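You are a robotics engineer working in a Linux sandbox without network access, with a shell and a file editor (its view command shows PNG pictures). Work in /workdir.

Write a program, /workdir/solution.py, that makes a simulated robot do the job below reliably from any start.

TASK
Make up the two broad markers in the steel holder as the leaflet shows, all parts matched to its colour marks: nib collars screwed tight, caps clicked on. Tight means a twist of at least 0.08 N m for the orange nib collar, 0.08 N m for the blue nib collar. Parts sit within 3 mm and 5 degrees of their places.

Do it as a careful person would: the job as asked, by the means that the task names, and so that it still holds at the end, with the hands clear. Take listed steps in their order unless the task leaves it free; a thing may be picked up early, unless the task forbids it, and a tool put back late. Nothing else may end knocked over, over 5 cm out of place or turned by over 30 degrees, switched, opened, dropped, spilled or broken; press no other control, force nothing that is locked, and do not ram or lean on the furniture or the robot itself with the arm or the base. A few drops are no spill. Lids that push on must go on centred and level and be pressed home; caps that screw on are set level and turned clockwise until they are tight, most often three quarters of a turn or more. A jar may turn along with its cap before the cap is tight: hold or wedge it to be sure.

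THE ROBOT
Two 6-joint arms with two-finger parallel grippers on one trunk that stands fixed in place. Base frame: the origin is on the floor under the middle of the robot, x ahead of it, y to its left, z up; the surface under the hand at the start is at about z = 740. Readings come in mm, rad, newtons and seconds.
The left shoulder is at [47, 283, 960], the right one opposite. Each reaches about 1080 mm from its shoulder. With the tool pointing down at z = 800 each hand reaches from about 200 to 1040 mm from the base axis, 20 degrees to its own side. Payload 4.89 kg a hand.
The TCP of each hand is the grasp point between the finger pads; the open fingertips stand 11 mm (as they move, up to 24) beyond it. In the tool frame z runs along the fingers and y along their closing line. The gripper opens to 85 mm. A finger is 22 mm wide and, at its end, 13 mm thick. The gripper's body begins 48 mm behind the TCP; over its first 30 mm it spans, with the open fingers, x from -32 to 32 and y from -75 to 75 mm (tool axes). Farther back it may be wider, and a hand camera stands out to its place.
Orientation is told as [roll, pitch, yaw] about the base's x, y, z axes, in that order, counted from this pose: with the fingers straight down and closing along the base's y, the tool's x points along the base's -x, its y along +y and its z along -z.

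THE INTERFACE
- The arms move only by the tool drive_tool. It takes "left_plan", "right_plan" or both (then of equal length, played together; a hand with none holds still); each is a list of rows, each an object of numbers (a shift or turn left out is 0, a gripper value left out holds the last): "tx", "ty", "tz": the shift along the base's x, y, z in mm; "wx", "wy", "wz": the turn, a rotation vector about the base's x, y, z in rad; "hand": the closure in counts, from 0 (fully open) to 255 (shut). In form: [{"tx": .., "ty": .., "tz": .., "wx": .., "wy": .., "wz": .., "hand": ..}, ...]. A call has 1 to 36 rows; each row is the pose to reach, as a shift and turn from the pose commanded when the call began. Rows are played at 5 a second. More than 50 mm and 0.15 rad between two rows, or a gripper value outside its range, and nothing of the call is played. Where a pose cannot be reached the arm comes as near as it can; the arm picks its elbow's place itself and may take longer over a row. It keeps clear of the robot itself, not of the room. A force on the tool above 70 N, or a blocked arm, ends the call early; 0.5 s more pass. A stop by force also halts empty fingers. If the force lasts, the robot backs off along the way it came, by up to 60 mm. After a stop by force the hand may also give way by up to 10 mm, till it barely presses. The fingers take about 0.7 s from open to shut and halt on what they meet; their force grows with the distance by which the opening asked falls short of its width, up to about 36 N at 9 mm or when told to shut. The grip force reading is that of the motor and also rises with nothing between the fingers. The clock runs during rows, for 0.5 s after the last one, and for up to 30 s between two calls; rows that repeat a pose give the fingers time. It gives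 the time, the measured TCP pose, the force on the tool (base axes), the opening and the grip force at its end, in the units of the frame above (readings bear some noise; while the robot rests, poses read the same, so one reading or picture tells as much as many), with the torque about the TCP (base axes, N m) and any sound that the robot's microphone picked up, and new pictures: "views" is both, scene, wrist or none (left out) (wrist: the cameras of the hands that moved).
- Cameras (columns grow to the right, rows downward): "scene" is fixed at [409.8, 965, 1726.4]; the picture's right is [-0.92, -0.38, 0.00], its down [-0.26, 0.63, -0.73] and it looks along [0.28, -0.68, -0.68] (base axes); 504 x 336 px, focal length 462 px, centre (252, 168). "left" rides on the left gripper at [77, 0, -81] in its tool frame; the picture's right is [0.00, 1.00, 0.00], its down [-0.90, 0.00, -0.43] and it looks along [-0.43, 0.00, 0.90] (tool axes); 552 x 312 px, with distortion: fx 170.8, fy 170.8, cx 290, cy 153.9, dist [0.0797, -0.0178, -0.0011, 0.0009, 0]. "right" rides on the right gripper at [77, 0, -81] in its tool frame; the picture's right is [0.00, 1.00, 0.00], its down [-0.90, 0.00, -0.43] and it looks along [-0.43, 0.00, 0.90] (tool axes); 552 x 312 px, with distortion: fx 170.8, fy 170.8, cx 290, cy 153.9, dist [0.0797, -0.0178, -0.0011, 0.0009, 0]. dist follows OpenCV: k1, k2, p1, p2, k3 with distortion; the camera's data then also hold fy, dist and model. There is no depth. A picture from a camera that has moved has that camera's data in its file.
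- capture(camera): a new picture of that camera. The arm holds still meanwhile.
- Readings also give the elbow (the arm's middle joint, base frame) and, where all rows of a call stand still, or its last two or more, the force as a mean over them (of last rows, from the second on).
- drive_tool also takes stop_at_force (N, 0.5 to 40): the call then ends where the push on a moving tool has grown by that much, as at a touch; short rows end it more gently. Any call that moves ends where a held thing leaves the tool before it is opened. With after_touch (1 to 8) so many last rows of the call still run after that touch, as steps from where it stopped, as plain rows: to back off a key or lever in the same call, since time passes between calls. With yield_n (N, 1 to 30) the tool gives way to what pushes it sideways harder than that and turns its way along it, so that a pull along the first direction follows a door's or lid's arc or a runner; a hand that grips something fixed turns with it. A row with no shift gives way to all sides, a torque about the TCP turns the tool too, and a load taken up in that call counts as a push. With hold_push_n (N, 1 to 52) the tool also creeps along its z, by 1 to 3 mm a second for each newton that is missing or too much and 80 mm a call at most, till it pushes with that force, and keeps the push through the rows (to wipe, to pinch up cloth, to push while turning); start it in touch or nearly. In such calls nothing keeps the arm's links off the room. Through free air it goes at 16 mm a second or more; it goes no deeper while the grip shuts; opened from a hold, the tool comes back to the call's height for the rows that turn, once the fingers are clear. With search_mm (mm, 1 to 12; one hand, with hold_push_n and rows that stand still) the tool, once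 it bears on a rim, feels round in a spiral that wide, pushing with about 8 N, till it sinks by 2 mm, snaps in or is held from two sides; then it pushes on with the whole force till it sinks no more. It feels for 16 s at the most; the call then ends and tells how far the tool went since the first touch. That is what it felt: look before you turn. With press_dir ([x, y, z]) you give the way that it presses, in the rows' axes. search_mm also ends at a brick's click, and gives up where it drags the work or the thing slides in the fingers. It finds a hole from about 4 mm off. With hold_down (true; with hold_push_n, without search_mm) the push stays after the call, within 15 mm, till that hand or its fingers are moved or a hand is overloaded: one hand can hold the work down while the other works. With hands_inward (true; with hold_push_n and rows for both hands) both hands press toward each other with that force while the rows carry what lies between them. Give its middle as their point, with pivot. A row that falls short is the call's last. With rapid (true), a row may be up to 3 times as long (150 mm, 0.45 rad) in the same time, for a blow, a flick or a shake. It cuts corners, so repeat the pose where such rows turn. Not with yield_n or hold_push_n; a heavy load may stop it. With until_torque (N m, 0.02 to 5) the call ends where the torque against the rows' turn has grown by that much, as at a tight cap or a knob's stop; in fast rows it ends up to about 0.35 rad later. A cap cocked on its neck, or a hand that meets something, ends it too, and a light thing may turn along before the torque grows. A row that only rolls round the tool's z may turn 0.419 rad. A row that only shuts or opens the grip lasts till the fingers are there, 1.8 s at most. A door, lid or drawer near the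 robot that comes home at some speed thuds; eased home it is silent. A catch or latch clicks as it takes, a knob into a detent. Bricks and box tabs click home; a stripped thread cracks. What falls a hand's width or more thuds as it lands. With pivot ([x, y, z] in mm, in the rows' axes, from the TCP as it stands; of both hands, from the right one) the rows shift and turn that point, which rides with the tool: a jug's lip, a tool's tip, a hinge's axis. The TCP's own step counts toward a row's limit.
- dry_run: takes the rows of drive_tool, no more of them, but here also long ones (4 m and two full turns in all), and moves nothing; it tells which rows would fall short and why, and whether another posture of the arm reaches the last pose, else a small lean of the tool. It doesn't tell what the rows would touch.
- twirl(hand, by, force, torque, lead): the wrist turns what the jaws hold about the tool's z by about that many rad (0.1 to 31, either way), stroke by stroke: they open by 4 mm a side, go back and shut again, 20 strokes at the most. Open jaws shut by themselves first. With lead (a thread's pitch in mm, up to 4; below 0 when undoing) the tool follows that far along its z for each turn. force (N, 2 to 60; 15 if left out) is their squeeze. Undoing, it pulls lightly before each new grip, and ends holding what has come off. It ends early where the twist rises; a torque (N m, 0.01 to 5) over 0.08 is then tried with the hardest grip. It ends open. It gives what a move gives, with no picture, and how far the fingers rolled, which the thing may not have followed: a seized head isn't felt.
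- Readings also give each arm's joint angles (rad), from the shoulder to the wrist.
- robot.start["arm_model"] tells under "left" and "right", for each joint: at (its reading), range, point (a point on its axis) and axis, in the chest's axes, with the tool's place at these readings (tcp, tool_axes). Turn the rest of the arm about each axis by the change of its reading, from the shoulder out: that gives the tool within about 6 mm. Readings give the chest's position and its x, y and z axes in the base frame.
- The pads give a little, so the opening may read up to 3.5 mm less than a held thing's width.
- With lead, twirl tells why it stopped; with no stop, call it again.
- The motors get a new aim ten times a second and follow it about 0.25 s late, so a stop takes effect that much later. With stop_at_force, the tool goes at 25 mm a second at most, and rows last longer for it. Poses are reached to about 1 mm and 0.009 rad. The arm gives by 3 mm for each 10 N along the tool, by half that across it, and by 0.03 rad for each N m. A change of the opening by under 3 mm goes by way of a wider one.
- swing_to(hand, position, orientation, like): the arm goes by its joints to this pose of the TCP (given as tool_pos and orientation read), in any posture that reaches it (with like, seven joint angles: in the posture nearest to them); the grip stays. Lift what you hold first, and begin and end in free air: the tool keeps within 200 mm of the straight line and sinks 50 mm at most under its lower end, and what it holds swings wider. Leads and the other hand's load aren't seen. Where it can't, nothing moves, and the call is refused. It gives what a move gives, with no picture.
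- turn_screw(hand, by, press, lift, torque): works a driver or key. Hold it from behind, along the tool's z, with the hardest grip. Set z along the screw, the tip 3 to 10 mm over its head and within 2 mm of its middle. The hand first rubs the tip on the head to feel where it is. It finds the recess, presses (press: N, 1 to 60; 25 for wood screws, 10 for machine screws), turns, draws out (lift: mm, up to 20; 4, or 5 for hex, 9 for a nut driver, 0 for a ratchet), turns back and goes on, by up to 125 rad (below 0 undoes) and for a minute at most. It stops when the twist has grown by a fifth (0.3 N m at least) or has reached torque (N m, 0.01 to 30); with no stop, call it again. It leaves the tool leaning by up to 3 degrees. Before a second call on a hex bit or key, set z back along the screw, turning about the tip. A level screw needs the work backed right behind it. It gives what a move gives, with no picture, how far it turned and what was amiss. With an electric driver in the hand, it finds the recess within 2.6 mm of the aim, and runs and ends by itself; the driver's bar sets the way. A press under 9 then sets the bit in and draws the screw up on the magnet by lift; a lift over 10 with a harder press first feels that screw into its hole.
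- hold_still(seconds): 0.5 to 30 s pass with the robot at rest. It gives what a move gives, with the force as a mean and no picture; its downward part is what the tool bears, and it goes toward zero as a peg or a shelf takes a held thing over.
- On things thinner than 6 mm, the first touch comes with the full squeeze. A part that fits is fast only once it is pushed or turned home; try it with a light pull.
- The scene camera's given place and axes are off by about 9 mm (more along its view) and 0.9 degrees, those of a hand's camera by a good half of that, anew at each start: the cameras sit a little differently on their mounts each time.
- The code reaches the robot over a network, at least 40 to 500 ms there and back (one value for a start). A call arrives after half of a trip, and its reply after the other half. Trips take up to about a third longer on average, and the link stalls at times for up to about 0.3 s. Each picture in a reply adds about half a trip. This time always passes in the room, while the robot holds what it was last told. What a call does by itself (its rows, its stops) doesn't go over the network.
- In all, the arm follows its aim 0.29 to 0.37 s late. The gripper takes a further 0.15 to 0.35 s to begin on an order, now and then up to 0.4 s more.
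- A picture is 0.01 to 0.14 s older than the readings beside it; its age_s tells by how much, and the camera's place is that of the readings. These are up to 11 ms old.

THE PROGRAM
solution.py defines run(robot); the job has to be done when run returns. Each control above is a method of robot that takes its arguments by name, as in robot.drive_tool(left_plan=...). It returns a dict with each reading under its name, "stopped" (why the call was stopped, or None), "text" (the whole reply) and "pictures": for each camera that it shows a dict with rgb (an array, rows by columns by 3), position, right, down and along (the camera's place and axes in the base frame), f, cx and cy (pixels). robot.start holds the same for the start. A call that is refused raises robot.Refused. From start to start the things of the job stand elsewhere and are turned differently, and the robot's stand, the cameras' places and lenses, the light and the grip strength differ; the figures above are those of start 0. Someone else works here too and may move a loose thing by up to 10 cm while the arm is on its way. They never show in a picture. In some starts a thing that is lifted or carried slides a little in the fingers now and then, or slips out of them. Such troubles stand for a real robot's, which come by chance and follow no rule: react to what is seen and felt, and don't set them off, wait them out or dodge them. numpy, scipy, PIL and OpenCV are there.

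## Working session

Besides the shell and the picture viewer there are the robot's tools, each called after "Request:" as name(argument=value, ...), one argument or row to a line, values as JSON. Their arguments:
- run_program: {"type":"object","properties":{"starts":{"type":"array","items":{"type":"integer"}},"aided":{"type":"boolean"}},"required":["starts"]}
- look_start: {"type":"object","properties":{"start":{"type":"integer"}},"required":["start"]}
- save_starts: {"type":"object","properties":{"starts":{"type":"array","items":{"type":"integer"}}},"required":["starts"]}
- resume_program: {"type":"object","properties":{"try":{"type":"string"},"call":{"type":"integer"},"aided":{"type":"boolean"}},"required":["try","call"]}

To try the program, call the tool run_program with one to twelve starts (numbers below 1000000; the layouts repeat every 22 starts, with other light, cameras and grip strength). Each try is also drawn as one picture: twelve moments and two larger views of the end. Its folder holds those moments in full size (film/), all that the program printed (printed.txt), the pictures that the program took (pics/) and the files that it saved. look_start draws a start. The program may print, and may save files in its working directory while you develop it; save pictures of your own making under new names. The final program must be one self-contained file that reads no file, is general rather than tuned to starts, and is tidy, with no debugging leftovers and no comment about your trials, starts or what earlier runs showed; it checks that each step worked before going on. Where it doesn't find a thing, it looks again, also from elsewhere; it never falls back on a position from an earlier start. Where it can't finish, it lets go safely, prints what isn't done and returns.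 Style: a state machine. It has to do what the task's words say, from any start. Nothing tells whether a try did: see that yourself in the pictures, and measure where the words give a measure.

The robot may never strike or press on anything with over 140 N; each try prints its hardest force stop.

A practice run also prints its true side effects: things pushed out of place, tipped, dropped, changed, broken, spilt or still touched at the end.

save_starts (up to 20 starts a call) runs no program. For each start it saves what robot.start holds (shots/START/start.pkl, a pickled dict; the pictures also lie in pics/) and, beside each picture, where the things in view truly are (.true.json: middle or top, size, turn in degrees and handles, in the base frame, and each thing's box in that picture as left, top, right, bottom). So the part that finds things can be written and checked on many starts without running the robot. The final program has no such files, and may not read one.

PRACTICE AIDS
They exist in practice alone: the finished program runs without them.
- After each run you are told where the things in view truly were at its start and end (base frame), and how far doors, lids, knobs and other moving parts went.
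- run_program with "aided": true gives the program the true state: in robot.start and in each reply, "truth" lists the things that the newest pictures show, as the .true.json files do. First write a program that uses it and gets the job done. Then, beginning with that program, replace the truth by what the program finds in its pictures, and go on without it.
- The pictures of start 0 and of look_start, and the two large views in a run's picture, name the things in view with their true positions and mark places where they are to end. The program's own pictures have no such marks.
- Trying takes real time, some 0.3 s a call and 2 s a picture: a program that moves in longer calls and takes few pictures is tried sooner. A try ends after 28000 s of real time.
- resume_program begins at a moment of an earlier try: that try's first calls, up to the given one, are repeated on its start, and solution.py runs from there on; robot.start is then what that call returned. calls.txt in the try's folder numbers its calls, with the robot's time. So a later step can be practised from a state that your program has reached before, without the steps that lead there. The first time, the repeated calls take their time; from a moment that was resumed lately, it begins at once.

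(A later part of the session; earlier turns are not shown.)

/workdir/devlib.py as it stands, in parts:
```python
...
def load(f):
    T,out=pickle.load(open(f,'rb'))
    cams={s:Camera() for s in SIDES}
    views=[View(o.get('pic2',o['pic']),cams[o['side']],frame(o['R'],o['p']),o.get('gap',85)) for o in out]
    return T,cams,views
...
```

```bash
cd /workdir; cat src/f_arm.py src/g_plan.py
```

```text
# ---------------------------------------------------------------- the arms

ROW_SHIFT, ROW_TURN, ROWS_PER_CALL = 42.0, 0.12, 34
ROLL_LIMIT, REACH_RESERVE = 2.9, 4.0


def tool_pose(position, yaw=0.0, lean=(0, 0, 0)):
    return frame(turn(lean) @ turn(Z * yaw) @ TOOL_DOWN, position)


def lean_and_yaw(tool):
    lean = turn_onto(-Z, tool[:3, 2])
    return lean, turn_vector(turn(-lean) @ tool[:3, :3] @ TOOL_DOWN)[2]


def blend(start, end, share):
    rotation = turn(turn_vector(end[:3, :3] @ start[:3, :3].T) * share) @ start[:3, :3]
    return frame(rotation, start[:3, 3] + share * (end[:3, 3] - start[:3, 3]))


def apart(start, end):
    """The distance and the angle between two poses."""
    return np.linalg.norm(end[:3, 3] - start[:3, 3]), np.linalg.norm(turn_vector(end[:3, :3] @ start[:3, :3].T))


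def paced(poses, speed=1.0):
    """One pose for each row along a chain of poses, starting and ending gently."""
    efforts = [max(shift / ROW_SHIFT, angle / ROW_TURN) + 1e-9 for shift, angle in map(apart, poses, poses[1:])]
    marks = np.r_[0, np.cumsum(efforts)]
    for count in itertools.count(1):
        rates = np.minimum(speed, np.minimum(0.4 * np.arange(1, count + 1), 0.2 * np.arange(count, 0, -1)))
        if rates.sum() >= marks[-1]:
            break
    places = np.interp(np.cumsum(rates) / rates.sum() * marks[-1], marks, np.arange(len(poses)))
    firsts = np.minimum(places.astype(int), len(poses) - 2)
    return [blend(poses[first], poses[first + 1], place - first) for first, place in zip(firsts, places)]


def arched(heights):
    """The lowest profile over the given heights that has no dips."""
    heights = np.maximum(heights, np.maximum(np.r_[heights[1:], heights[-1]], np.r_[heights[0], heights[:-1]]))
    return np.minimum(np.maximum.accumulate(heights), np.maximum.accumulate(heights[::-1])[::-1])


class Arm:
    """One arm: its readings, its geometry and its moves."""

    def __init__(self, robot, side):
        self.robot, self.side, self.sign, self.camera = robot, side, SIDES[side], Camera()
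        start, model = robot.start, robot.start["arm_model"][side]
        chest = frame(np.array(start["chest axes"]).T, start["chest position"])
        self.shoulder, _, _, elbow, forearm_end, knuckle, _ = carry(chest, model["point"])
        tcp, across, along = carry(chest, model["tcp"]), chest[:3, :3] @ model["axis"][1], chest[:3, :3] @ model["tool_axes"][2]
        self.hand_length = (tcp - knuckle) @ along
        self.wrist_length = np.linalg.norm(tcp - self.hand_length * along - knuckle)
        self.offset = (knuckle - self.shoulder) @ across
        self.upper, self.lower = (np.linalg.norm(np.cross(link, across)) for link in (elbow - self.shoulder, forearm_end - elbow))
        self.mount, self.bias, self.loaded = None, np.eye(4), False
        self.read(start)
        self.aim = self.pose
        self.home = tool_pose((520, 470 * self.sign, 1010))

    def read(self, reply):
        rotation = Rotation.from_euler("xyz", reply[self.side + "_orientation"]).as_matrix() @ TOOL_DOWN
        self.reading = frame(rotation, reply[self.side + "_tool_pos"])
        self.force, self.gap = np.array(reply[self.side + "_force"]), reply[self.side + "_finger_gap"]
        return reply

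    @property
    def pose(self):
        return self.reading @ self.bias

    def view(self, reply=None):
        """A picture of the hand camera. Its place tells the tool's pose more finely than the readings do."""
        reply = self.read(reply) if reply else self.send([np.eye(4)], relative=True, views="wrist")
        picture = reply["pictures"][self.side]
        if self.mount is None:
            self.mount = inverse(self.reading) @ camera_pose(picture)
        self.bias = inverse(self.reading) @ camera_pose(picture) @ inverse(self.mount)
        return View(picture, self.camera, self.pose, self.gap)

    def posture(self, tools):
        """For an array of tool poses: the reach to spare, the last joint's angle, and spheres round the links."""
        along = tools[..., :3, 2]
        wrist = tools[..., :3, 3] - self.hand_length * along
        x, y, _ = np.moveaxis(wrist - self.shoulder, -1, 0)
        heading = np.arctan2(y, x) - np.arcsin(np.clip(self.offset / np.hypot(x, y), -1, 1))
        across = np.stack([-np.sin(heading), np.cos(heading), 0 * heading], -1)
        link = np.cross(along, across)
        singular = np.linalg.norm(link, axis=-1) < 0.35
        link = unit(link + 1e-9)
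        knuckle = wrist - self.wrist_length * link
        end = knuckle - self.offset * across
        span = np.linalg.norm(end - self.shoulder, axis=-1, keepdims=True)
        outward = (end - self.shoulder) / span
        forward = (self.upper ** 2 - self.lower ** 2 + span ** 2) / (2 * span)
        elbow = self.shoulder + forward * outward + np.sqrt(np.maximum(self.upper ** 2 - forward ** 2, 0)) * np.cross(outward, across)
        centres = [wrist + 70 * along, wrist, wrist - 40 * along, (wrist + knuckle) / 2, knuckle, knuckle - 30 * link, (knuckle + end) / 2]
        centres += [end + share * (elbow - end) for share in np.arange(6) / 8]
        spare = np.where(singular, -1.0, self.upper + self.lower - REACH_RESERVE - span[..., 0])
        roll = np.arctan2((tools[..., :3, 1] * link).sum(-1), -(tools[..., :3, 0] * link).sum(-1))
        return spare, roll, np.stack(centres, -2)

    def reaches(self, tools):
        spare, roll, _ = self.posture(tools)
        return (spare > 0) & (np.abs(roll) < ROLL_LIMIT)

    def row(self, start, pose):
        move = np.r_[pose[:3, 3] - start[:3, 3], turn_vector(pose[:3, :3] @ start[:3, :3].T)]
        return dict(zip(("tx", "ty", "tz", "wx", "wy", "wz"), map(float, move)))

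    def send(self, poses, opening=None, relative=False, **options):
        """One call of drive_tool. Relative poses are corrections that leave the aim as it is."""
        rows = [self.row(np.eye(4) if relative else self.aim, pose) for pose in poses]
        if opening is not None:
            rows[0]["hand"] = int(np.clip((85.2 - opening) / 0.3347, 0, 255))
        reply = self.read(self.robot.drive_tool(**{self.side + "_plan": rows}, **options))
        if reply["stopped"] or "hold_push_n" in options or "out of reach" in reply["text"]:
            self.aim = self.pose
        elif not relative:
            self.aim = poses[-1]
        if self.loaded and self.gap < 5:
            raise Trouble("the part left the fingers")
        return reply

    def follow(self, poses, opening=None, **options):
        """Plays one pose per row, in as many calls as it takes; returns why it was stopped, if it was."""
        while poses:
            within = [apart(self.aim, pose)[1] < 1.9 for pose in poses[:ROWS_PER_CALL]]
            count = within.index(False) if False in within else len(within)
            reply = self.send(poses[:count] + poses[count - 1:count], opening, **options)
            if reply["stopped"] or "out of reach" in reply["text"]:
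                return reply["stopped"] or "out of reach"
            poses = poses[count:]
        return None

    def move(self, *legs, opening=None, speed=1.0):
        """Moves along chains of poses, slowing down between one chain and the next."""
        poses, start = [], self.aim
        for leg in legs:
            poses += paced([start, *leg], speed)
            start = poses[-1]
        stopped = self.follow(poses, opening)
        if stopped:
            raise Trouble(f"the {self.side} arm was stopped: {stopped}")

    def feel(self, target, force, speed=0.12):
        """Moves straight to a pose until something resists; tells whether it touched."""
        return bool(self.follow(paced([self.aim, target], speed), stop_at_force=force))

    def settle(self, target):
        """Corrects the last millimetre by the readings."""
        self.move([target], speed=0.25)
        for _ in range(6):
            shift, rotation = target[:3, 3] - self.pose[:3, 3], turn_vector(target[:3, :3] @ self.pose[:3, :3].T)
            if np.linalg.norm(shift[:2]) < 0.45 and abs(shift[2]) < 1.0 and np.linalg.norm(rotation) < 0.008:
                break
            self.send([frame(turn(0.7 * rotation), 0.7 * shift)] * 2, relative=True)

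    def relieve(self):
        """Backs off upward until the tool no longer presses."""
        for _ in range(4):
            if self.force[2] < 2.0:
                break
            self.send([frame(origin=Z * min(0.3 * self.force[2], 8))] * 3, relative=True)
        self.aim = self.pose

    def grip(self, opening):
        self.loaded = self.loaded and opening == 0
        self.send([np.eye(4)], opening, relative=True)

    def route(self, goal, solids, spheres, margin=16.0):
        """A chain of poses from above the present pose to above the goal that clears all solids, or None."""
        start = self.aim
        nest = np.array([620.0, 230.0 * self.sign, max(start[2, 3], goal[2, 3])])
        detour = [start, frame(start[:3, :3], nest), frame(goal[:3, :3], nest), goal]
        for keys, extra_turn in itertools.product(([start, goal], detour), (0, 1)):
            poses = []
            for first, last in zip(keys, keys[1:]):
                (lean, yaw), (last_lean, last_yaw) = lean_and_yaw(first), lean_and_yaw(last)
                swing = (last_yaw - yaw + np.pi) % (2 * np.pi) - np.pi
                swing -= extra_turn * 2 * np.pi * np.sign(swing) * (abs(swing) > 1e-6)
                steps = 2 + int(max(apart(first, last)[0] / 15, (abs(swing) + np.linalg.norm(last_lean - lean)) / 0.1))
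                poses += [tool_pose(first[:3, 3] + share * (last - first)[:3, 3], yaw + share * swing, lean + share * (last_lean - lean))
                          for share in np.linspace(0, 1, steps)]
            poses = np.array(poses)
            centres, radii = self.body(poses, spheres)
            lifts = np.max([(solid.cover(centres, radii + margin) - centres[..., 2]).max(1) for solid in solids], 0)
            poses[:, 2, 3] = arched(poses[:, 2, 3] + np.maximum(lifts, 0))
            spare, roll, _ = self.posture(poses)
            if spare.min() > -2 and np.abs(roll[1:]).max() < ROLL_LIMIT + 0.1 and np.abs(np.diff(roll)).max() < 1:
                return list(poses)
        return None

    def body(self, tools, spheres):
        """Centres and radii of the spheres of the hand and the links at each of the tool poses."""
        links = self.posture(tools)[2]
        hand = spheres[:, :3] @ np.swapaxes(tools[:, :3, :3], 1, 2) + tools[:, None, :3, 3]
        return np.concatenate([hand, links], 1), np.r_[spheres[:, 3], np.full(links.shape[1], 52.0)]

    def clearance(self, tools, spheres, solids):
        """The least distance between the arm and the solids at each of the tool poses, up to 30 mm."""
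        centres, radii = self.body(tools, spheres)
        least, lowest = np.full(len(tools), 30.0), (centres[..., 2] - radii).min(0)
        for solid in solids:
            low = lowest < solid.top + 30
            if low.any():
                least = np.minimum(least, (solid.distance(centres[:, low]) - radii[low]).min(1))
        return least


# ---------------------------------------------------------------- planning

OPENING_SPARE, LEAST_CLEARANCE, STEEPEST_LEAN, LEG_COST = 14.0, 2.4, np.radians(78), 4.0


@functools.cache
def grips_for(kind):
    """Ways to hold a kind of part across its axis: its poses in the tool's frame, and a cost for each."""
    shape = SHAPES[kind]
    tip, stations = fingertip(shape.width), np.arange(shape.hold[0] + 0.5, shape.hold[1], 1.0)
    grips, costs = [], []
    for degrees in range(-165, 181, 15):
        rotation = turn(Y * np.radians(180 - degrees))
        depths = (0,) if degrees % 180 == 0 else (-5, -2, 1, 4, 7, 10, 14, 19)
        for depth, height in itertools.product(depths, np.arange(shape.hold[0] - 2, shape.hold[1] + 3, 5 if depths[0] else 2)):
            grip = frame(rotation, Z * (tip - depth) - rotation @ Z * height)
            line = carry(grip, stations[:, None] * Z)
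            inside = np.min([11 - np.abs(line[:, 0]), tip - line[:, 2], line[:, 2] - tip + 37], 0)
            surface = carry(grip, shape.points)
            crowded = any(((surface > np.add(low, -4)) & (surface < np.add(high, 4))).all(1).any() for low, high in BODY_BOXES)
            length, bite = (inside > 0).sum(), inside.max()
            if length >= 7 and bite > 2 and not crowded:
                grips.append(grip)
                costs.append((max(24 - length, 0) / 9) ** 2 + (max(8 - bite, 0) / 4) ** 2)
    return np.array(grips), np.array(costs)


def line_up(tool, grip, pose, square):
    """The tool pose near the given one at which a part held with this grip lies in the pose."""
    held = tool @ grip
    rotation = turn(turn_onto(held[:3, 2], pose[:3, 2])) @ held[:3, :3]
    if square:
        spin = np.arctan2(*(rotation[:, 0] @ pose[:3, :3])[1::-1])
        rotation = rotation @ turn(-Z * ((spin + np.pi / 4) % (np.pi / 2) - np.pi / 4))
    return frame(rotation, pose[:3, 3]) @ inverse(grip)


class Site:
    """A pose of a part, with the cost for each arm and grip to take it there or leave it there.

    Costs start as lower bounds; the clearance is added only for the grips that the search asks about."""

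    def __init__(self, pose, shape, grips, arms, solids, lift):
        self.pose, self.arms, self.solids = pose, arms, solids
        self.spheres = hand_spheres(shape.width + OPENING_SPARE, shape.width)
        if shape.square:
            spins = np.arange(4) * np.pi / 2
        elif abs(pose[2, 2]) > 0.99:
            spins = np.arange(24) * np.pi / 12
        else:
            spins = np.arctan2(pose[2, 1], pose[2, 0]) + np.array([0, np.pi])
        self.tools = np.array([pose @ frame(turn(Z * spin)) for spin in spins]) @ np.linalg.inv(grips)[:, None]
        lean = np.arccos(np.clip(-self.tools[..., 2, 2], -1, 1))
        tips = self.tools[..., 2, 3] + fingertip(shape.width) * self.tools[..., 2, 2] - 11 * np.abs(self.tools[..., 2, 0])
        floor = max(solid.top for solid in solids if solid.aside(carry(pose, shape.middle)) < 0 and solid.top < pose[2, 3] + 1)
        usable = (lean < STEEPEST_LEAN) & (np.abs(self.tools[..., 2, 1]) < 0.26) & (tips > floor + LEAST_CLEARANCE)
        raised = self.tools.copy()
        raised[..., 2, 3] += lift
        self.costs = []
        for arm in arms:
            spare, roll, _ = arm.posture(self.tools)
            spare = np.minimum(spare, arm.posture(raised)[0])
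            cost = (lean / 0.8) ** 2 + (np.maximum(25 - spare, 0) / 20) ** 2 + 0.05 * roll ** 2 + np.maximum(np.abs(roll) - 2.3, 0) * 2
            self.costs.append(np.where(usable & (spare > 0) & (np.abs(roll) < ROLL_LIMIT), cost, np.inf))
        self.costs = np.array(self.costs)
        self.least, self.checked = self.costs.min(2), np.zeros((len(arms), len(grips)), bool)

    def check(self, arm, grip):
        costs = self.costs[arm, grip]
        possible = np.isfinite(costs)
        clearance = self.arms[arm].clearance(self.tools[grip, possible], self.spheres, self.solids)
        costs[possible] += np.where(clearance > LEAST_CLEARANCE, 3 / np.maximum(clearance - 1.4, 1), np.inf)
        self.least[arm, grip], self.checked[arm, grip] = costs.min(), True

    def tool(self, arm, grip):
        return self.tools[grip, self.costs[arm, grip].argmin()]


@dataclass
class Leg:
    """One move of a part from where it is to its seat, or to a resting place on the way."""
    arm: Arm
    grip: np.ndarray
    take: np.ndarray
    leave: np.ndarray
    rest: np.ndarray
    cost: float


def cheapest_chain(first, rests, last, grip_costs):
    """The cheapest way from the first site to the last by up to two rests, as (cost, hops).

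    Each hop is an arm, a grip and the site that it leads to. With no last site any rest will do."""
    tables = np.array([site.least for site in rests]).reshape(-1, *first.least.shape)
    onward = [last.least if last else tables.min(0, initial=np.inf)]
    choices = [None if last else tables.argmin(0)]
    for _ in range(2 if rests and last else 0):
        totals = tables + (tables + onward[-1] + grip_costs + LEG_COST).min((1, 2))[:, None, None]
        onward.append(totals.min(0))
        choices.append(totals.argmin(0))
    totals = [(first.least + table + grip_costs).min() for table in onward]
    hops, site = [], first
    for level in range(int(np.argmin(totals)), -1, -1):
        arm, grip = np.unravel_index((site.least + onward[level] + grip_costs).argmin(), site.least.shape)
        site = last if choices[level] is None else rests[choices[level][arm, grip]]
        hops.append((arm, grip, site))
    return min(totals), hops


class Planner:
    """Chooses the arm, the grip and, where one grip won't do, the resting places for a part."""

    def __init__(self, scene, arms):
        self.scene, self.arms = scene, arms

    def resting_poses(self, part):
        scene, shape = self.scene, part.shape
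        places = itertools.product(range(-60, 131, 15), [y for y in range(-390, 391, 15) if not 178 < abs(y) < 285])
        places = carry(scene.holder.pose, [(x, y, 0) for x, y in places])
        places[:, 2] = scene.level(places)
        room = np.min([solid.aside(places) for solid in scene.solids([part])[2:]], 0)
        poses = scene.slots() if part.kind == "cartridge" else []
        poses = [pose for pose in poses if all(other is part or other.pose is None or apart(other.pose, pose)[0] > 20 for other in scene.parts)]
        for arm in self.arms:
            merit = np.minimum(room, 110) - 0.2 * np.linalg.norm(places[:, :2] - (700, 170 * arm.sign), axis=1)
            place = places[np.where(room > shape.height / 2 + 12, merit, -np.inf).argmax()]
            stands = [] if part.kind == "cartridge" else [(0, 0), (np.pi / 4, 0)][:1 + shape.square]
            for yaw, lean in stands + [(yaw, np.pi / 2) for yaw in np.arange(8) * np.pi / 4]:
                rotation = turn(Z * yaw) @ turn(Y * lean)
                poses.append(frame(rotation, place + (shape.width / 2 * Z - rotation @ shape.middle if lean else 0)))
        return poses

    def plan(self, part, to_seat=True, holding=None):
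        """The next leg for a part, or None. holding is the arm and the grip if the part is in a hand."""
        shape, solids = part.shape, self.scene.solids([part])
        grips, grip_costs = grips_for(part.kind)
        if holding:
            grips, grip_costs = np.r_[[holding[1]], grips], np.r_[0, grip_costs]
        first = Site(part.pose, shape, grips, self.arms, solids, 70)
        if holding:
            first.least[:], first.checked[:] = np.inf, True
            first.least[self.arms.index(holding[0]), 0] = 0
        last = Site(self.scene.release_pose(part), shape, grips, self.arms, self.scene.round_seat(part), shape.entry + 20) if to_seat else None
        cost, hops = self.search(first, [], last, grip_costs) if last else (np.inf, [])
        if cost > LEG_COST + 3:
            rests = [Site(pose, shape, grips, self.arms, solids, 70) for pose in self.resting_poses(part)]
            cost, hops = self.search(first, rests, last, grip_costs)
        if not np.isfinite(cost):
            return None
        arm, grip, site = hops[0]
        return Leg(self.arms[arm], grips[grip], first.tool(arm, grip), site.tool(arm, grip), None if site is last else site.pose, cost)

    @staticmethod
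    def search(first, rests, last, grip_costs):
        while True:
            cost, hops = cheapest_chain(first, rests, last, grip_costs)
            starts = [first] + [site for _, _, site in hops]
            pending = [(site, arm, grip) for start, (arm, grip, end) in zip(starts, hops) for site in (start, end) if not site.checked[arm, grip]]
            if not pending or not np.isfinite(cost):
                return cost, hops
            for site, arm, grip in pending:
                if not site.checked[arm, grip]:
                    site.check(arm, grip)
```

```bash
cd /workdir; cat devlib.py; echo ------; cat base.py; echo ------; cat e6.py; echo ------; cat t5.py; echo -----; cat t7.py
```

```text
from lib import *
import pickle,time
np.set_printoptions(precision=2,suppress=True,linewidth=200)
def load(f):
    T,out=pickle.load(open(f,'rb'))
    cams={s:Camera() for s in SIDES}
    views=[View(o.get('pic2',o['pic']),cams[o['side']],frame(o['R'],o['p']),o.get('gap',85)) for o in out]
    return T,cams,views
def load_cal(s):
    T,cams,views=load(f'data/{s}.pkl');h=spot_holder(views[:4]);sh=calibrate(h,views)
    return T,cams,views,h
def tile(ims,out,cols,scale=1):
    ims=[cv2.resize(np.clip(i,0,255).astype('u1'),None,fx=scale,fy=scale,interpolation=cv2.INTER_CUBIC) for i in ims]
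    h=max(i.shape[0] for i in ims);w=max(i.shape[1] for i in ims);S=np.zeros((-(-len(ims)//cols)*h,cols*w,3),'u1')
    for k,i in enumerate(ims): S[k//cols*h:k//cols*h+i.shape[0],k%cols*w:k%cols*w+i.shape[1]]=i
    cv2.imwrite(out,S[:,:,::-1])
import json,glob
def pngview(f,cam=None,gap=85):
    d=json.load(open(f.replace('.png','.json')));d={k:(np.array(v) if isinstance(v,list) else v) for k,v in d.items()}
    d['rgb']=cv2.imread(f)[:,:,::-1].copy()
    a=np.arcsin(0.4294);CR=np.array([[0,1,0],[-np.cos(a),0,-np.sin(a)],[-np.sin(a),0,np.cos(a)]]).T
    tool=frame(np.c_[d['right'],d['down'],d['along']],d['position'])@inverse(frame(CR,(77,0,-81.5)))
    return View(d,cam or Camera(),tool,gap)
def rectify(v,origin,ex,ey,xr,yr,k=6,grid=10):
    xs=np.arange(xr[0],xr[1],1/k);ys=np.arange(yr[1],yr[0],-1/k)
    P=np.array(origin)+xs[None,:,None]*np.array(ex)+ys[:,None,None]*np.array(ey)
    im=cv2.remap(v.image,v.project(P).astype('f4'),None,cv2.INTER_CUBIC);im=np.clip(im,0,255).astype('u1').copy()
    if grid:
      for x in range(int(np.ceil(xr[0]/grid))*grid,int(xr[1]),grid):
        for y in range(int(np.ceil(yr[0]/grid))*grid,int(yr[1]),grid):
            cv2.drawMarker(im,(int((x-xr[0])*k),int((yr[1]-y)*k)),(0,255,0) if x and y else (255,0,255),cv2.MARKER_CROSS,5)
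    return im
def load_quick(s):
    T,cams,views=load(f'data/{s}.pkl');e,p=pickle.load(open(f'data/{s}.cal','rb'))
    for k in cams: cams[k].error=e[k]
    for v in views: v.update_pose()
    return T,cams,views,Holder(p,1)
NAMES={'barrel':'marker barrel','cartridge':'ink cartridge','collar':'nib collar','cap':'broad marker cap'}
def draw_edges(v,parts,k=4,crop=None):
    im=cv2.resize(np.clip(v.image,0,255).astype('u1'),None,fx=k,fy=k,interpolation=cv2.INTER_CUBIC)
    for p in parts:
        if p.pose is None: continue
        _,px,n=colour_edges(v,p.shape,p.pose)
        for a,b in zip(px,n):
            a=(a+.5)*k-.5;cv2.circle(im,tuple(np.rint(a).astype(int)),1 if k>2 else 0,(0,255,0),-1)
    if crop is not None:
        c=(v.project(crop[0])+.5)*k;im=cv2.getRectSubPix(im,(crop[1],crop[1]),tuple(map(float,c)))
    return im
def load_any(s):
    import os
    if os.path.exists(f'data/{s}.cal'): return load_quick(s)
    T,cams,views=load(f'runs/006_start{s}/cal.pkl');c=T['steel marker holder']['centre'];h=Holder([c[0],c[1],784,0],1);calibrate(h,views)
    pickle.dump((T,[dict(o,pic=o['pic2']) for o in pickle.load(open(f'runs/006_start{s}/cal.pkl','rb'))[1]]),open(f'data/{s}.pkl','wb'))
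    pickle.dump(({k:c.error for k,c in cams.items()},h.place),open(f'data/{s}.cal','wb'))
    return T,cams,views,h
class FakeRobot:
    def __init__(s,k=0): s.start=pickle.load(open(f'shots/{k}/start.pkl','rb'))
def describe(leg):
    if leg is None: return 'NO PLAN'
    f=lambda T:'lean %.0f az %.0f yaw %.0f z %.0f'%(np.degrees(np.linalg.norm(lean_and_yaw(T)[0])),np.degrees(np.arctan2(T[1,2],T[0,2])) if T[2,2]>-.999 else 0,np.degrees(lean_and_yaw(T)[1]),T[2,3])
    return '%s cost %.1f take[%s] leave[%s] %s'%(leg.arm.side,leg.cost,f(leg.take),f(leg.leave),'SEAT' if leg.rest is None else 'rest %s ax %s'%(leg.rest[:3,3].round(),leg.rest[:3,2].round(1)))
------
import numpy as np, cv2, pickle, time
from scipy.spatial.transform import Rotation as Rot
R0=np.diag([-1.,1.,-1.])
def rpy2R(o): return Rot.from_euler('xyz',o).as_matrix()@R0
def R2rpy(R): return Rot.from_matrix(R@R0).as_euler('xyz')
class Arm:
    def __init__(s,robot,side):
        s.robot=robot;s.side=side;s.take(robot.start)
    def take(s,r):
        s.r=r
        if s.side+'_tool_pos' in r:
            s.p=np.array(r[s.side+'_tool_pos'],float);s.R=rpy2R(r[s.side+'_orientation'])
            s.f=np.array(r[s.side+'_force']);s.m=np.array(r[s.side+'_moment']);s.gap=r[s.side+'_finger_gap'];s.q=r[s.side+'_joint angles']
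        return r
    def rows(s,p,R,step=45,astep=0.14,hand=None):
        d=np.array(p,float)-s.p; w=Rot.from_matrix(R@s.R.T).as_rotvec()
        n=int(max(1,np.ceil(np.linalg.norm(d)/step),np.ceil(np.linalg.norm(w)/astep)))
        out=[]
        for i in range(1,n+1):
            k=i/n
            row=dict(zip(('tx','ty','tz','wx','wy','wz'),map(float,np.r_[d*k,w*k])))
            if hand is not None: row['hand']=hand
            out.append(row)
        return out
    def go(s,p,R=None,step=45,astep=0.14,hand=None,hold=1,**kw):
        R=s.R if R is None else R
        while True:
            rows=s.rows(p,R,step,astep,hand)
            if len(rows)+hold<=36: break
            r=s.drive(rows[:30])
            if r['stopped']: return r
        return s.drive(rows+[rows[-1]]*hold,**kw)
    def drive(s,rows,**kw):
        r=s.take(s.robot.drive_tool(**{s.side+'_plan':rows},**kw))
        if r['stopped']: print('STOP',r['stopped'])
        return r
    def grip(s,hand,n=1): return s.drive([{'hand':hand}]*n)
    def snap(s):
        return s.robot.capture(camera=s.side)
CAMP=np.array([77.,0,-81.]); a_=np.arcsin(0.4294)
CAMR=np.array([[0,1,0],[-np.cos(a_),0,-np.sin(a_)],[-np.sin(a_),0,np.cos(a_)]]).T
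def unit(v): v=np.array(v,float); return v/np.linalg.norm(v)
def lookat(c,t,down):
    z=unit(np.array(t,float)-c);x=unit(np.cross(down,z));y=np.cross(z,x)
    R=np.c_[x,y,z]@CAMR.T
    return np.array(c,float)-R@CAMP,R
def Rz(a): return Rot.from_rotvec([0,0,a]).as_matrix()
def Ry(a): return Rot.from_rotvec([0,a,0]).as_matrix()
def Rx(a): return Rot.from_rotvec([a,0,0]).as_matrix()
def truth(r,name):
    for t in r['truth']:
        if t['name']==name: return t
np.set_printoptions(precision=2,suppress=True,linewidth=200)
def cnt(g): return int(round(255*(1-g/85)))
def show(a,r,tag,name=None):
    t=truth(r,name) if name and 'truth' in r else None
    print(tag,a.p,'f',a.f,'m',a.m,'gap',a.gap,t and (t['centre'],t['yaw'],t['tilt']),[l for l in r['text'].split('\n') if not any(k in l for k in('_tool_pos','_orientation','_force','_moment','_gap','_joint','_elbow','chest','clock','joints allow','mean force'))])
def settle(a,p,R,tol=0.5):
    for i in range(6):
        if np.linalg.norm((a.p-p)[:2])<tol and abs(a.p[2]-p[2])<1.2: break
        a.go(a.p+(p-a.p)*0.7,R)
    return i
------
def run(robot):
    L=Arm(robot,'left');R=Arm(robot,'right')
    T={t['name']:t for t in robot.start['truth']}
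    R.go([560,-450,1050],R0)
    a=L
    def pick(name,up,yaw,op):
        t=T[name];c=np.array(t['centre']);c[2]=t['foot_top_z'][0]+up;c[0]-=.5
        Rr=Rz(yaw)@R0
        a.go([c[0],c[1],980],Rr,hand=cnt(op));a.go(c+[0,0,50],Rr);a.go(c+[0,0,15],Rr,step=20);a.go(c,Rr,step=8,hold=2);settle(a,c,Rr)
        r=a.grip(255);r=a.drive([{}]*2,views='wrist');show(a,r,'grip',name)
        up=a.p[2]-t['foot_top_z'][0]
        r=a.go([c[0],c[1],1000],Rr,step=30);
        return up
    def above(name,tgt):
        a.go([tgt[0],tgt[1],1000],R0);a.go(tgt+[0,0,16],R0);a.go(tgt+[0,0,4],R0,step=6);settle(a,tgt+[0,0,4],R0);r=a.drive([{}],views='wrist');show(a,r,'above',name)
    S={'orange':np.array([725.8,164.8,0]),'blue':np.array([725.8,84.8,0])}
    for col in S:
        name=col+' marker barrel';y=np.radians((T[name]['yaw']+45)%90-45)
        up=pick(name,70,y,60)
        tgt=S[col]+[0,0,784+up];above(name,tgt)
        r=a.go(tgt+[0,0,-35],R0,step=5,stop_at_force=6);show(a,r,'down',name)
        if a.p[2]>tgt[2]-10:
            r=a.drive([{}]*4,hold_push_n=12,search_mm=4);show(a,r,'search',name)
        r=a.grip(cnt(48));r=a.go([a.p[0],a.p[1],950])
    for col in S:
        name=col+' ink cartridge'
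        up=pick(name,96+15,0,35)
        tgt=S[col]+[0,0,846+up];above(name,tgt)
        r=a.go(tgt+[0,0,-100],R0,step=5,stop_at_force=4);show(a,r,'down',name)
        r=a.grip(cnt(35));r=a.go([a.p[0],a.p[1],950])
    for col in S:
        name=col+' nib collar'
        up=pick(name,28,0,50)
        tgt=S[col]+[0,0,856+up];above(name,tgt)
        r=a.go(tgt+[0,0,-30],R0,step=4,stop_at_force=4,views='wrist');show(a,r,'down',name);print('bottom at',a.p[2]-up)
        r=a.drive([{}]*3,hold_push_n=6,views='wrist');show(a,r,'push',name);print('bottom at',a.p[2]-up)
        for k in range(8):
            r=a.take(robot.twirl(hand='left',by=6.28,force=20,torque=0.15,lead=3));show(a,r,'twirl',name)
            if k>=5:break
        a.grip(255);r=a.drive([{}]*3,views='wrist');show(a,r,'hold',name)
        for k in range(6):
            r=a.drive([{'wz':-0.04}]*3);show(a,r,'turn %.3f %s'%(R2rpy(a.R)[2],r['left_moment']),name)
        r=a.grip(cnt(48));r=a.go([a.p[0],a.p[1],980]);r=a.go(a.p,R0,views='both');show(a,r,'done',name)
    for col in S:
        name=col+' broad marker cap'
        up=pick(name,36,0,50)
        tgt=S[col]+[0,0,892+up];above(name,tgt)
        r=a.go(tgt+[0,0,-50],R0,step=4,stop_at_force=4,views='wrist');show(a,r,'down',name);print('bottom at',a.p[2]-up)
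        for F in (5,10,15,20,25,30):
            r=a.drive([{}]*5,hold_push_n=F,views='wrist');show(a,r,'push%d'%F,name);print('bottom at',a.p[2]-up)
        for k in range(4):
            r=a.drive([{'tz':2}]*3);show(a,r,'pull',name)
            if a.f[2]<-4:break
        r=a.grip(cnt(48));r=a.go([a.p[0],a.p[1],1000],views='both');show(a,r,'done',name)
------
from devlib import *
import lib,sys
lib.TRACE=len(sys.argv)>1
for s in map(int,sys.argv[1:] or (1,13,0,2,3,4,7,9)):
    T,cams,views,h=load_any(s)
    sc=Scene(h);t0=time.time();q=sc.find_leaflet(views);t=T.get('broad marker leaflet')
    print(s,'leaflet %.2f'%q,sc.leaflet and (sc.leaflet.centre,round(np.degrees(sc.leaflet.yaw)-90)),t and (t['centre'],t['yaw']),'%.1f'%(time.time()-t0))
    for p in sorted(sc.parts,key=lambda p:('cartridge','barrel','cap','collar').index(p.kind)):
        t0=time.time();sc.find_part(p,views);t=T.get(p.colour+' '+NAMES[p.kind])
        if p.pose is None: print('  MISSING',p,t and t['centre']);continue
        print('  ',p,p.middle-t['centre'] if t else p.middle,'tilt %.0f'%np.degrees(angle_between(p.axis,Z)),t and t['tilt'],'%.1f'%(time.time()-t0))
    pickle.dump(([p.pose for p in sc.parts],sc.leaflet),open(f'data/{s}.parts','wb'))
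    print('   ends',[(p.standing,sc.hollowness(p,views)) for p in sc.parts if p.kind=='cap'])
-----
from devlib import *
import sys
rb=FakeRobot();arms=[Arm(rb,s) for s in SIDES]
a=arms[0];print(a.hand_length,a.wrist_length,a.offset,a.upper,a.lower,len(hand_spheres(46,32)),[len(grips_for(k)[0]) for k in KINDS])
for s in map(int,sys.argv[1:] or (1,13,0,2,3,4,7,9)):
    T,cams,views,h=load_any(s);sc=Scene(h);poses,sc.leaflet=pickle.load(open(f'data/{s}.parts','rb'))
    for p,q in zip(sc.parts,poses): p.pose=q
    pl=Planner(sc,arms);print(s)
    for p in sc.parts:
        for k in range(4):
            t0=time.time();leg=pl.plan(p)
            if leg is None or leg.cost>2 or k: print('  ',p,p.middle.round(),describe(leg),'%.1fs'%(time.time()-t0))
            if leg is None or leg.rest is None: break
            p.pose=leg.rest
        p.pose=sc.seat(p);p.seated=True
```

```bash
cd /workdir; cat e7.py; ls runs; ls runs/012*; cat sheet.py; ls start0/pics shots/0
```

```text
def run(robot):
    A={'left':Arm(robot,'left'),'right':Arm(robot,'right')}
    T={t['name']:t for t in robot.start['truth']}
    h=np.array(T['steel marker holder']['centre'])+[0,0,18]
    out=[]
    for x,y in ((700,230),(850,200)):
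        rows={s:A[s].rows([x,y*sg,1000],R0) for s,sg in (('left',1),('right',-1))}
        n=max(map(len,rows.values()))+2
        r=robot.drive_tool(**{s+'_plan':v+[v[-1]]*(n-len(v)) for s,v in rows.items()},views='wrist')
        for s in A: A[s].take(r);out.append(dict(side=s,p=A[s].p,R=A[s].R,pic=r['pictures'][s],q=A[s].q,gap=A[s].gap))
        T.update({t['name']:t for t in r['truth']})
    for side,sg in (('left',1),('right',-1)):
        a=A[side];o=A['right' if sg>0 else 'left']
        o.go([600,-sg*450,1000],R0)
        for yaw,pitch,d,off in [(1.5*sg,-0.4,120,0),(0,-0.5,120,0),(0,0,115,40),(-1.4*sg,0,115,30),(-2.5*sg,0,115,30)]:
            Rr=Rz(yaw)@Ry(pitch)@R0
            p=h+Rz(yaw)@np.array([off,0,0])+[0,0,d]
            r=a.go(p,Rr,hold=2,views='wrist')
            out.append(dict(side=side,p=a.p,R=a.R,pic=r['pictures'][side],q=a.q,gap=a.gap))
        a.go(a.p+[0,0,50],Rz(-sg)@R0)
    pickle.dump((T,out),open('cal.pkl','wb'))
002_start1
004_start0
005_start14
005_start19
006_start1
006_start13
007_start5
008_start5
009_start5
010_start5
011_start5
012_start0
012_start2
012_start3
012_start4
012_start7
012_start9
runs/012_start0:
cal.pkl
calls.txt
film
film.png
pics
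printed.txt
solution.py

runs/012_start2:
cal.pkl
calls.txt
film
film.png
pics
printed.txt
solution.py

runs/012_start3:
cal.pkl
calls.txt
film
film.png
pics
printed.txt
solution.py

runs/012_start4:
cal.pkl
calls.txt
film
film.png
pics
printed.txt
solution.py

runs/012_start7:
cal.pkl
calls.txt
film
film.png
pics
printed.txt
solution.py

runs/012_start9:
cal.pkl
calls.txt
film
film.png
pics
printed.txt
solution.py
import cv2,numpy as np,sys
def sheet(files,out,cols,scale=1,crop=None):
    ims=[cv2.imread(f) for f in files]
    if crop: ims=[i[crop[1]:crop[3],crop[0]:crop[2]] for i in ims]
    ims=[cv2.resize(i,None,fx=scale,fy=scale,interpolation=cv2.INTER_CUBIC) for i in ims]
    h=max(i.shape[0] for i in ims);w=max(i.shape[1] for i in ims)
    rows=(len(ims)+cols-1)//cols
    S=np.zeros((rows*h,cols*w,3),np.uint8)
    for k,i in enumerate(ims):
        S[k//cols*h:k//cols*h+i.shape[0],k%cols*w:k%cols*w+i.shape[1]]=i
    cv2.imwrite(out,S)
if __name__=='__main__':
    out=sys.argv[1];cols=int(sys.argv[2]);scale=float(sys.argv[3]);sheet(sys.argv[4:],out,cols,scale)
shots/0:
pics
start.pkl

start0/pics:
000_left.json
000_left.png
000_right.json
000_right.png
000_scene.json
000_scene.png
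```

View /workdir/start0/pics/000_scene.png

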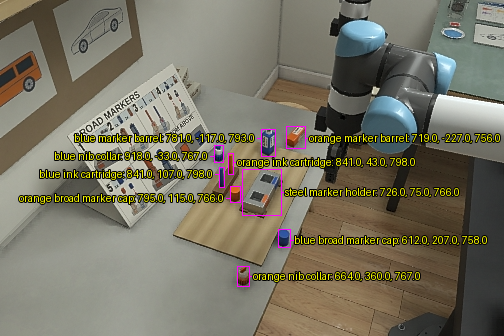

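```bash
cd /workdir; grep -n -i "heard\|snap" runs/010_start5/printed.txt | cut -c1-420 | head -5; grep -n "twirl" runs/010_start5/printed.txt | cut -c1-520 | head -4; grep -h -i "search\|felt" runs/0*/printed.txt | cut -c1-600 | head -3; df -h . | tail -1; du -sh runs; python3 -c "
import pickle
s=pickle.load(open('shots/0/start.pkl','rb'));print(s.keys());print(s['arm_model']['left']['range'])"; python3 --version; head -5 runs/010_start5/calls.txt
```

```text
66:push10 [726.7 164.6 896.1] f [-1.8  0.8  8.1] m [0.05 0.22 0.  ] gap 30.1 ([727.0, 165.0, 879.0], -34.0, 0) ['heard: snap']
90:push15 [726.2  84.8 896.4] f [-3.5  0.8 14.4] m [0.12 0.25 0.02] gap 29.7 ([727.0, 85.0, 879.0], 107.0, 1) ['heard: snap']
24:twirl [726.2 164.7 867.8] f [ 0.9  0.9 -0.1] m [0.02 0.   0.06] gap 44.9 ([726.0, 165.0, 866.0], -33.0, 0) ['fingers rolled: 6.283', 'strokes: 4']
25:twirl [726.  165.2 866.3] f [-0.6  0.1  0.6] m [ 0.04 -0.03 -0.02] gap 44.9 ([726.0, 165.0, 863.0], -31.0, 0) ['fingers rolled: 6.283', 'strokes: 4']
26:twirl [725.8 165.2 866.4] f [ 0.4  0.  -0.3] m [-0.03  0.    0.02] gap 44.9 ([726.0, 165.0, 863.0], -33.0, 0) ['fingers rolled: 0.017', 'strokes: 2', 'stopped: the twist at the wrist rose to the torque asked for']
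27:twirl [725.8 165.  866.6] f [0.1 0.8 0. ] m [ 0.   -0.01  0.02] gap 44.4 ([726.0, 165.0, 863.0], -33.0, 0) ['fingers rolled: 0.0', 'strokes: 2', 'stopped: the twist at the wrist rose to the torque asked for']
search [726.3 165.3 825.8] f [ 0.1 -0.6  1.9] m [ 0.    0.   -0.01] gap 32.2 33.6 stopped in row 4 (left hand): it sank and bears again, or is held from two sides; the commanded pose is now the measured one ([727.0, 165.0, 801.0], 0.0, 1) ['left_mean force: [-2.45, 0.4, 5.65]', 'right_mean force: [-0.06, 0.04, 0.01]', 'the left tool went since the first touch: [-0.1, 1.5, -26.3]', 'stopped in row 4 (left hand): it sank and bears again, or is held from two sides; the commanded pose is now the measured one']
search [726.   84.4 825.3] f [ 0.3 -0.1  0.5] m [0.01 0.02 0.  ] gap 32.0 34.0 stopped in row 4 (left hand): it sank and bears again, or is held from two sides; the commanded pose is now the measured one ([727.0, 85.0, 801.0], 90.0, 1) ['left_mean force: [0.0, -0.06, 5.69]', 'right_mean force: [-0.14, -0.01, -0.07]', 'the left tool went since the first touch: [3.0, 0.7, -27.7]', 'stopped in row 4 (left hand): it sank and bears again, or is held from two sides; the commanded pose is now the measured one']
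/dev/vda        252G  1.7G   80G   3% /
240M	runs
dict_keys(['stopped', 'text', 'clock', 'left_tool_pos', 'left_orientation', 'left_force', 'left_moment', 'left_finger_gap', 'left_gripper_force', 'left_joint angles', 'left_elbow', 'right_tool_pos', 'right_orientation', 'right_force', 'right_moment', 'right_finger_gap', 'right_gripper_force', 'right_joint angles', 'right_elbow', 'chest position', 'chest axes', 'pictures', 'arm_model'])
[[-2.96706, 2.96706], [-1.65806, 1.95477], [0.0, 0.0], [0.03491, 2.86234], [-1.15192, 4.76475], [-2.96706, 2.96706], [-3.05433, 3.05433]]
Python 3.13.15
1 2.5 s drive_tool
2 4.8 s drive_tool
3 6.3 s drive_tool
4 7.7 s drive_tool
5 9.4 s drive_tool
```

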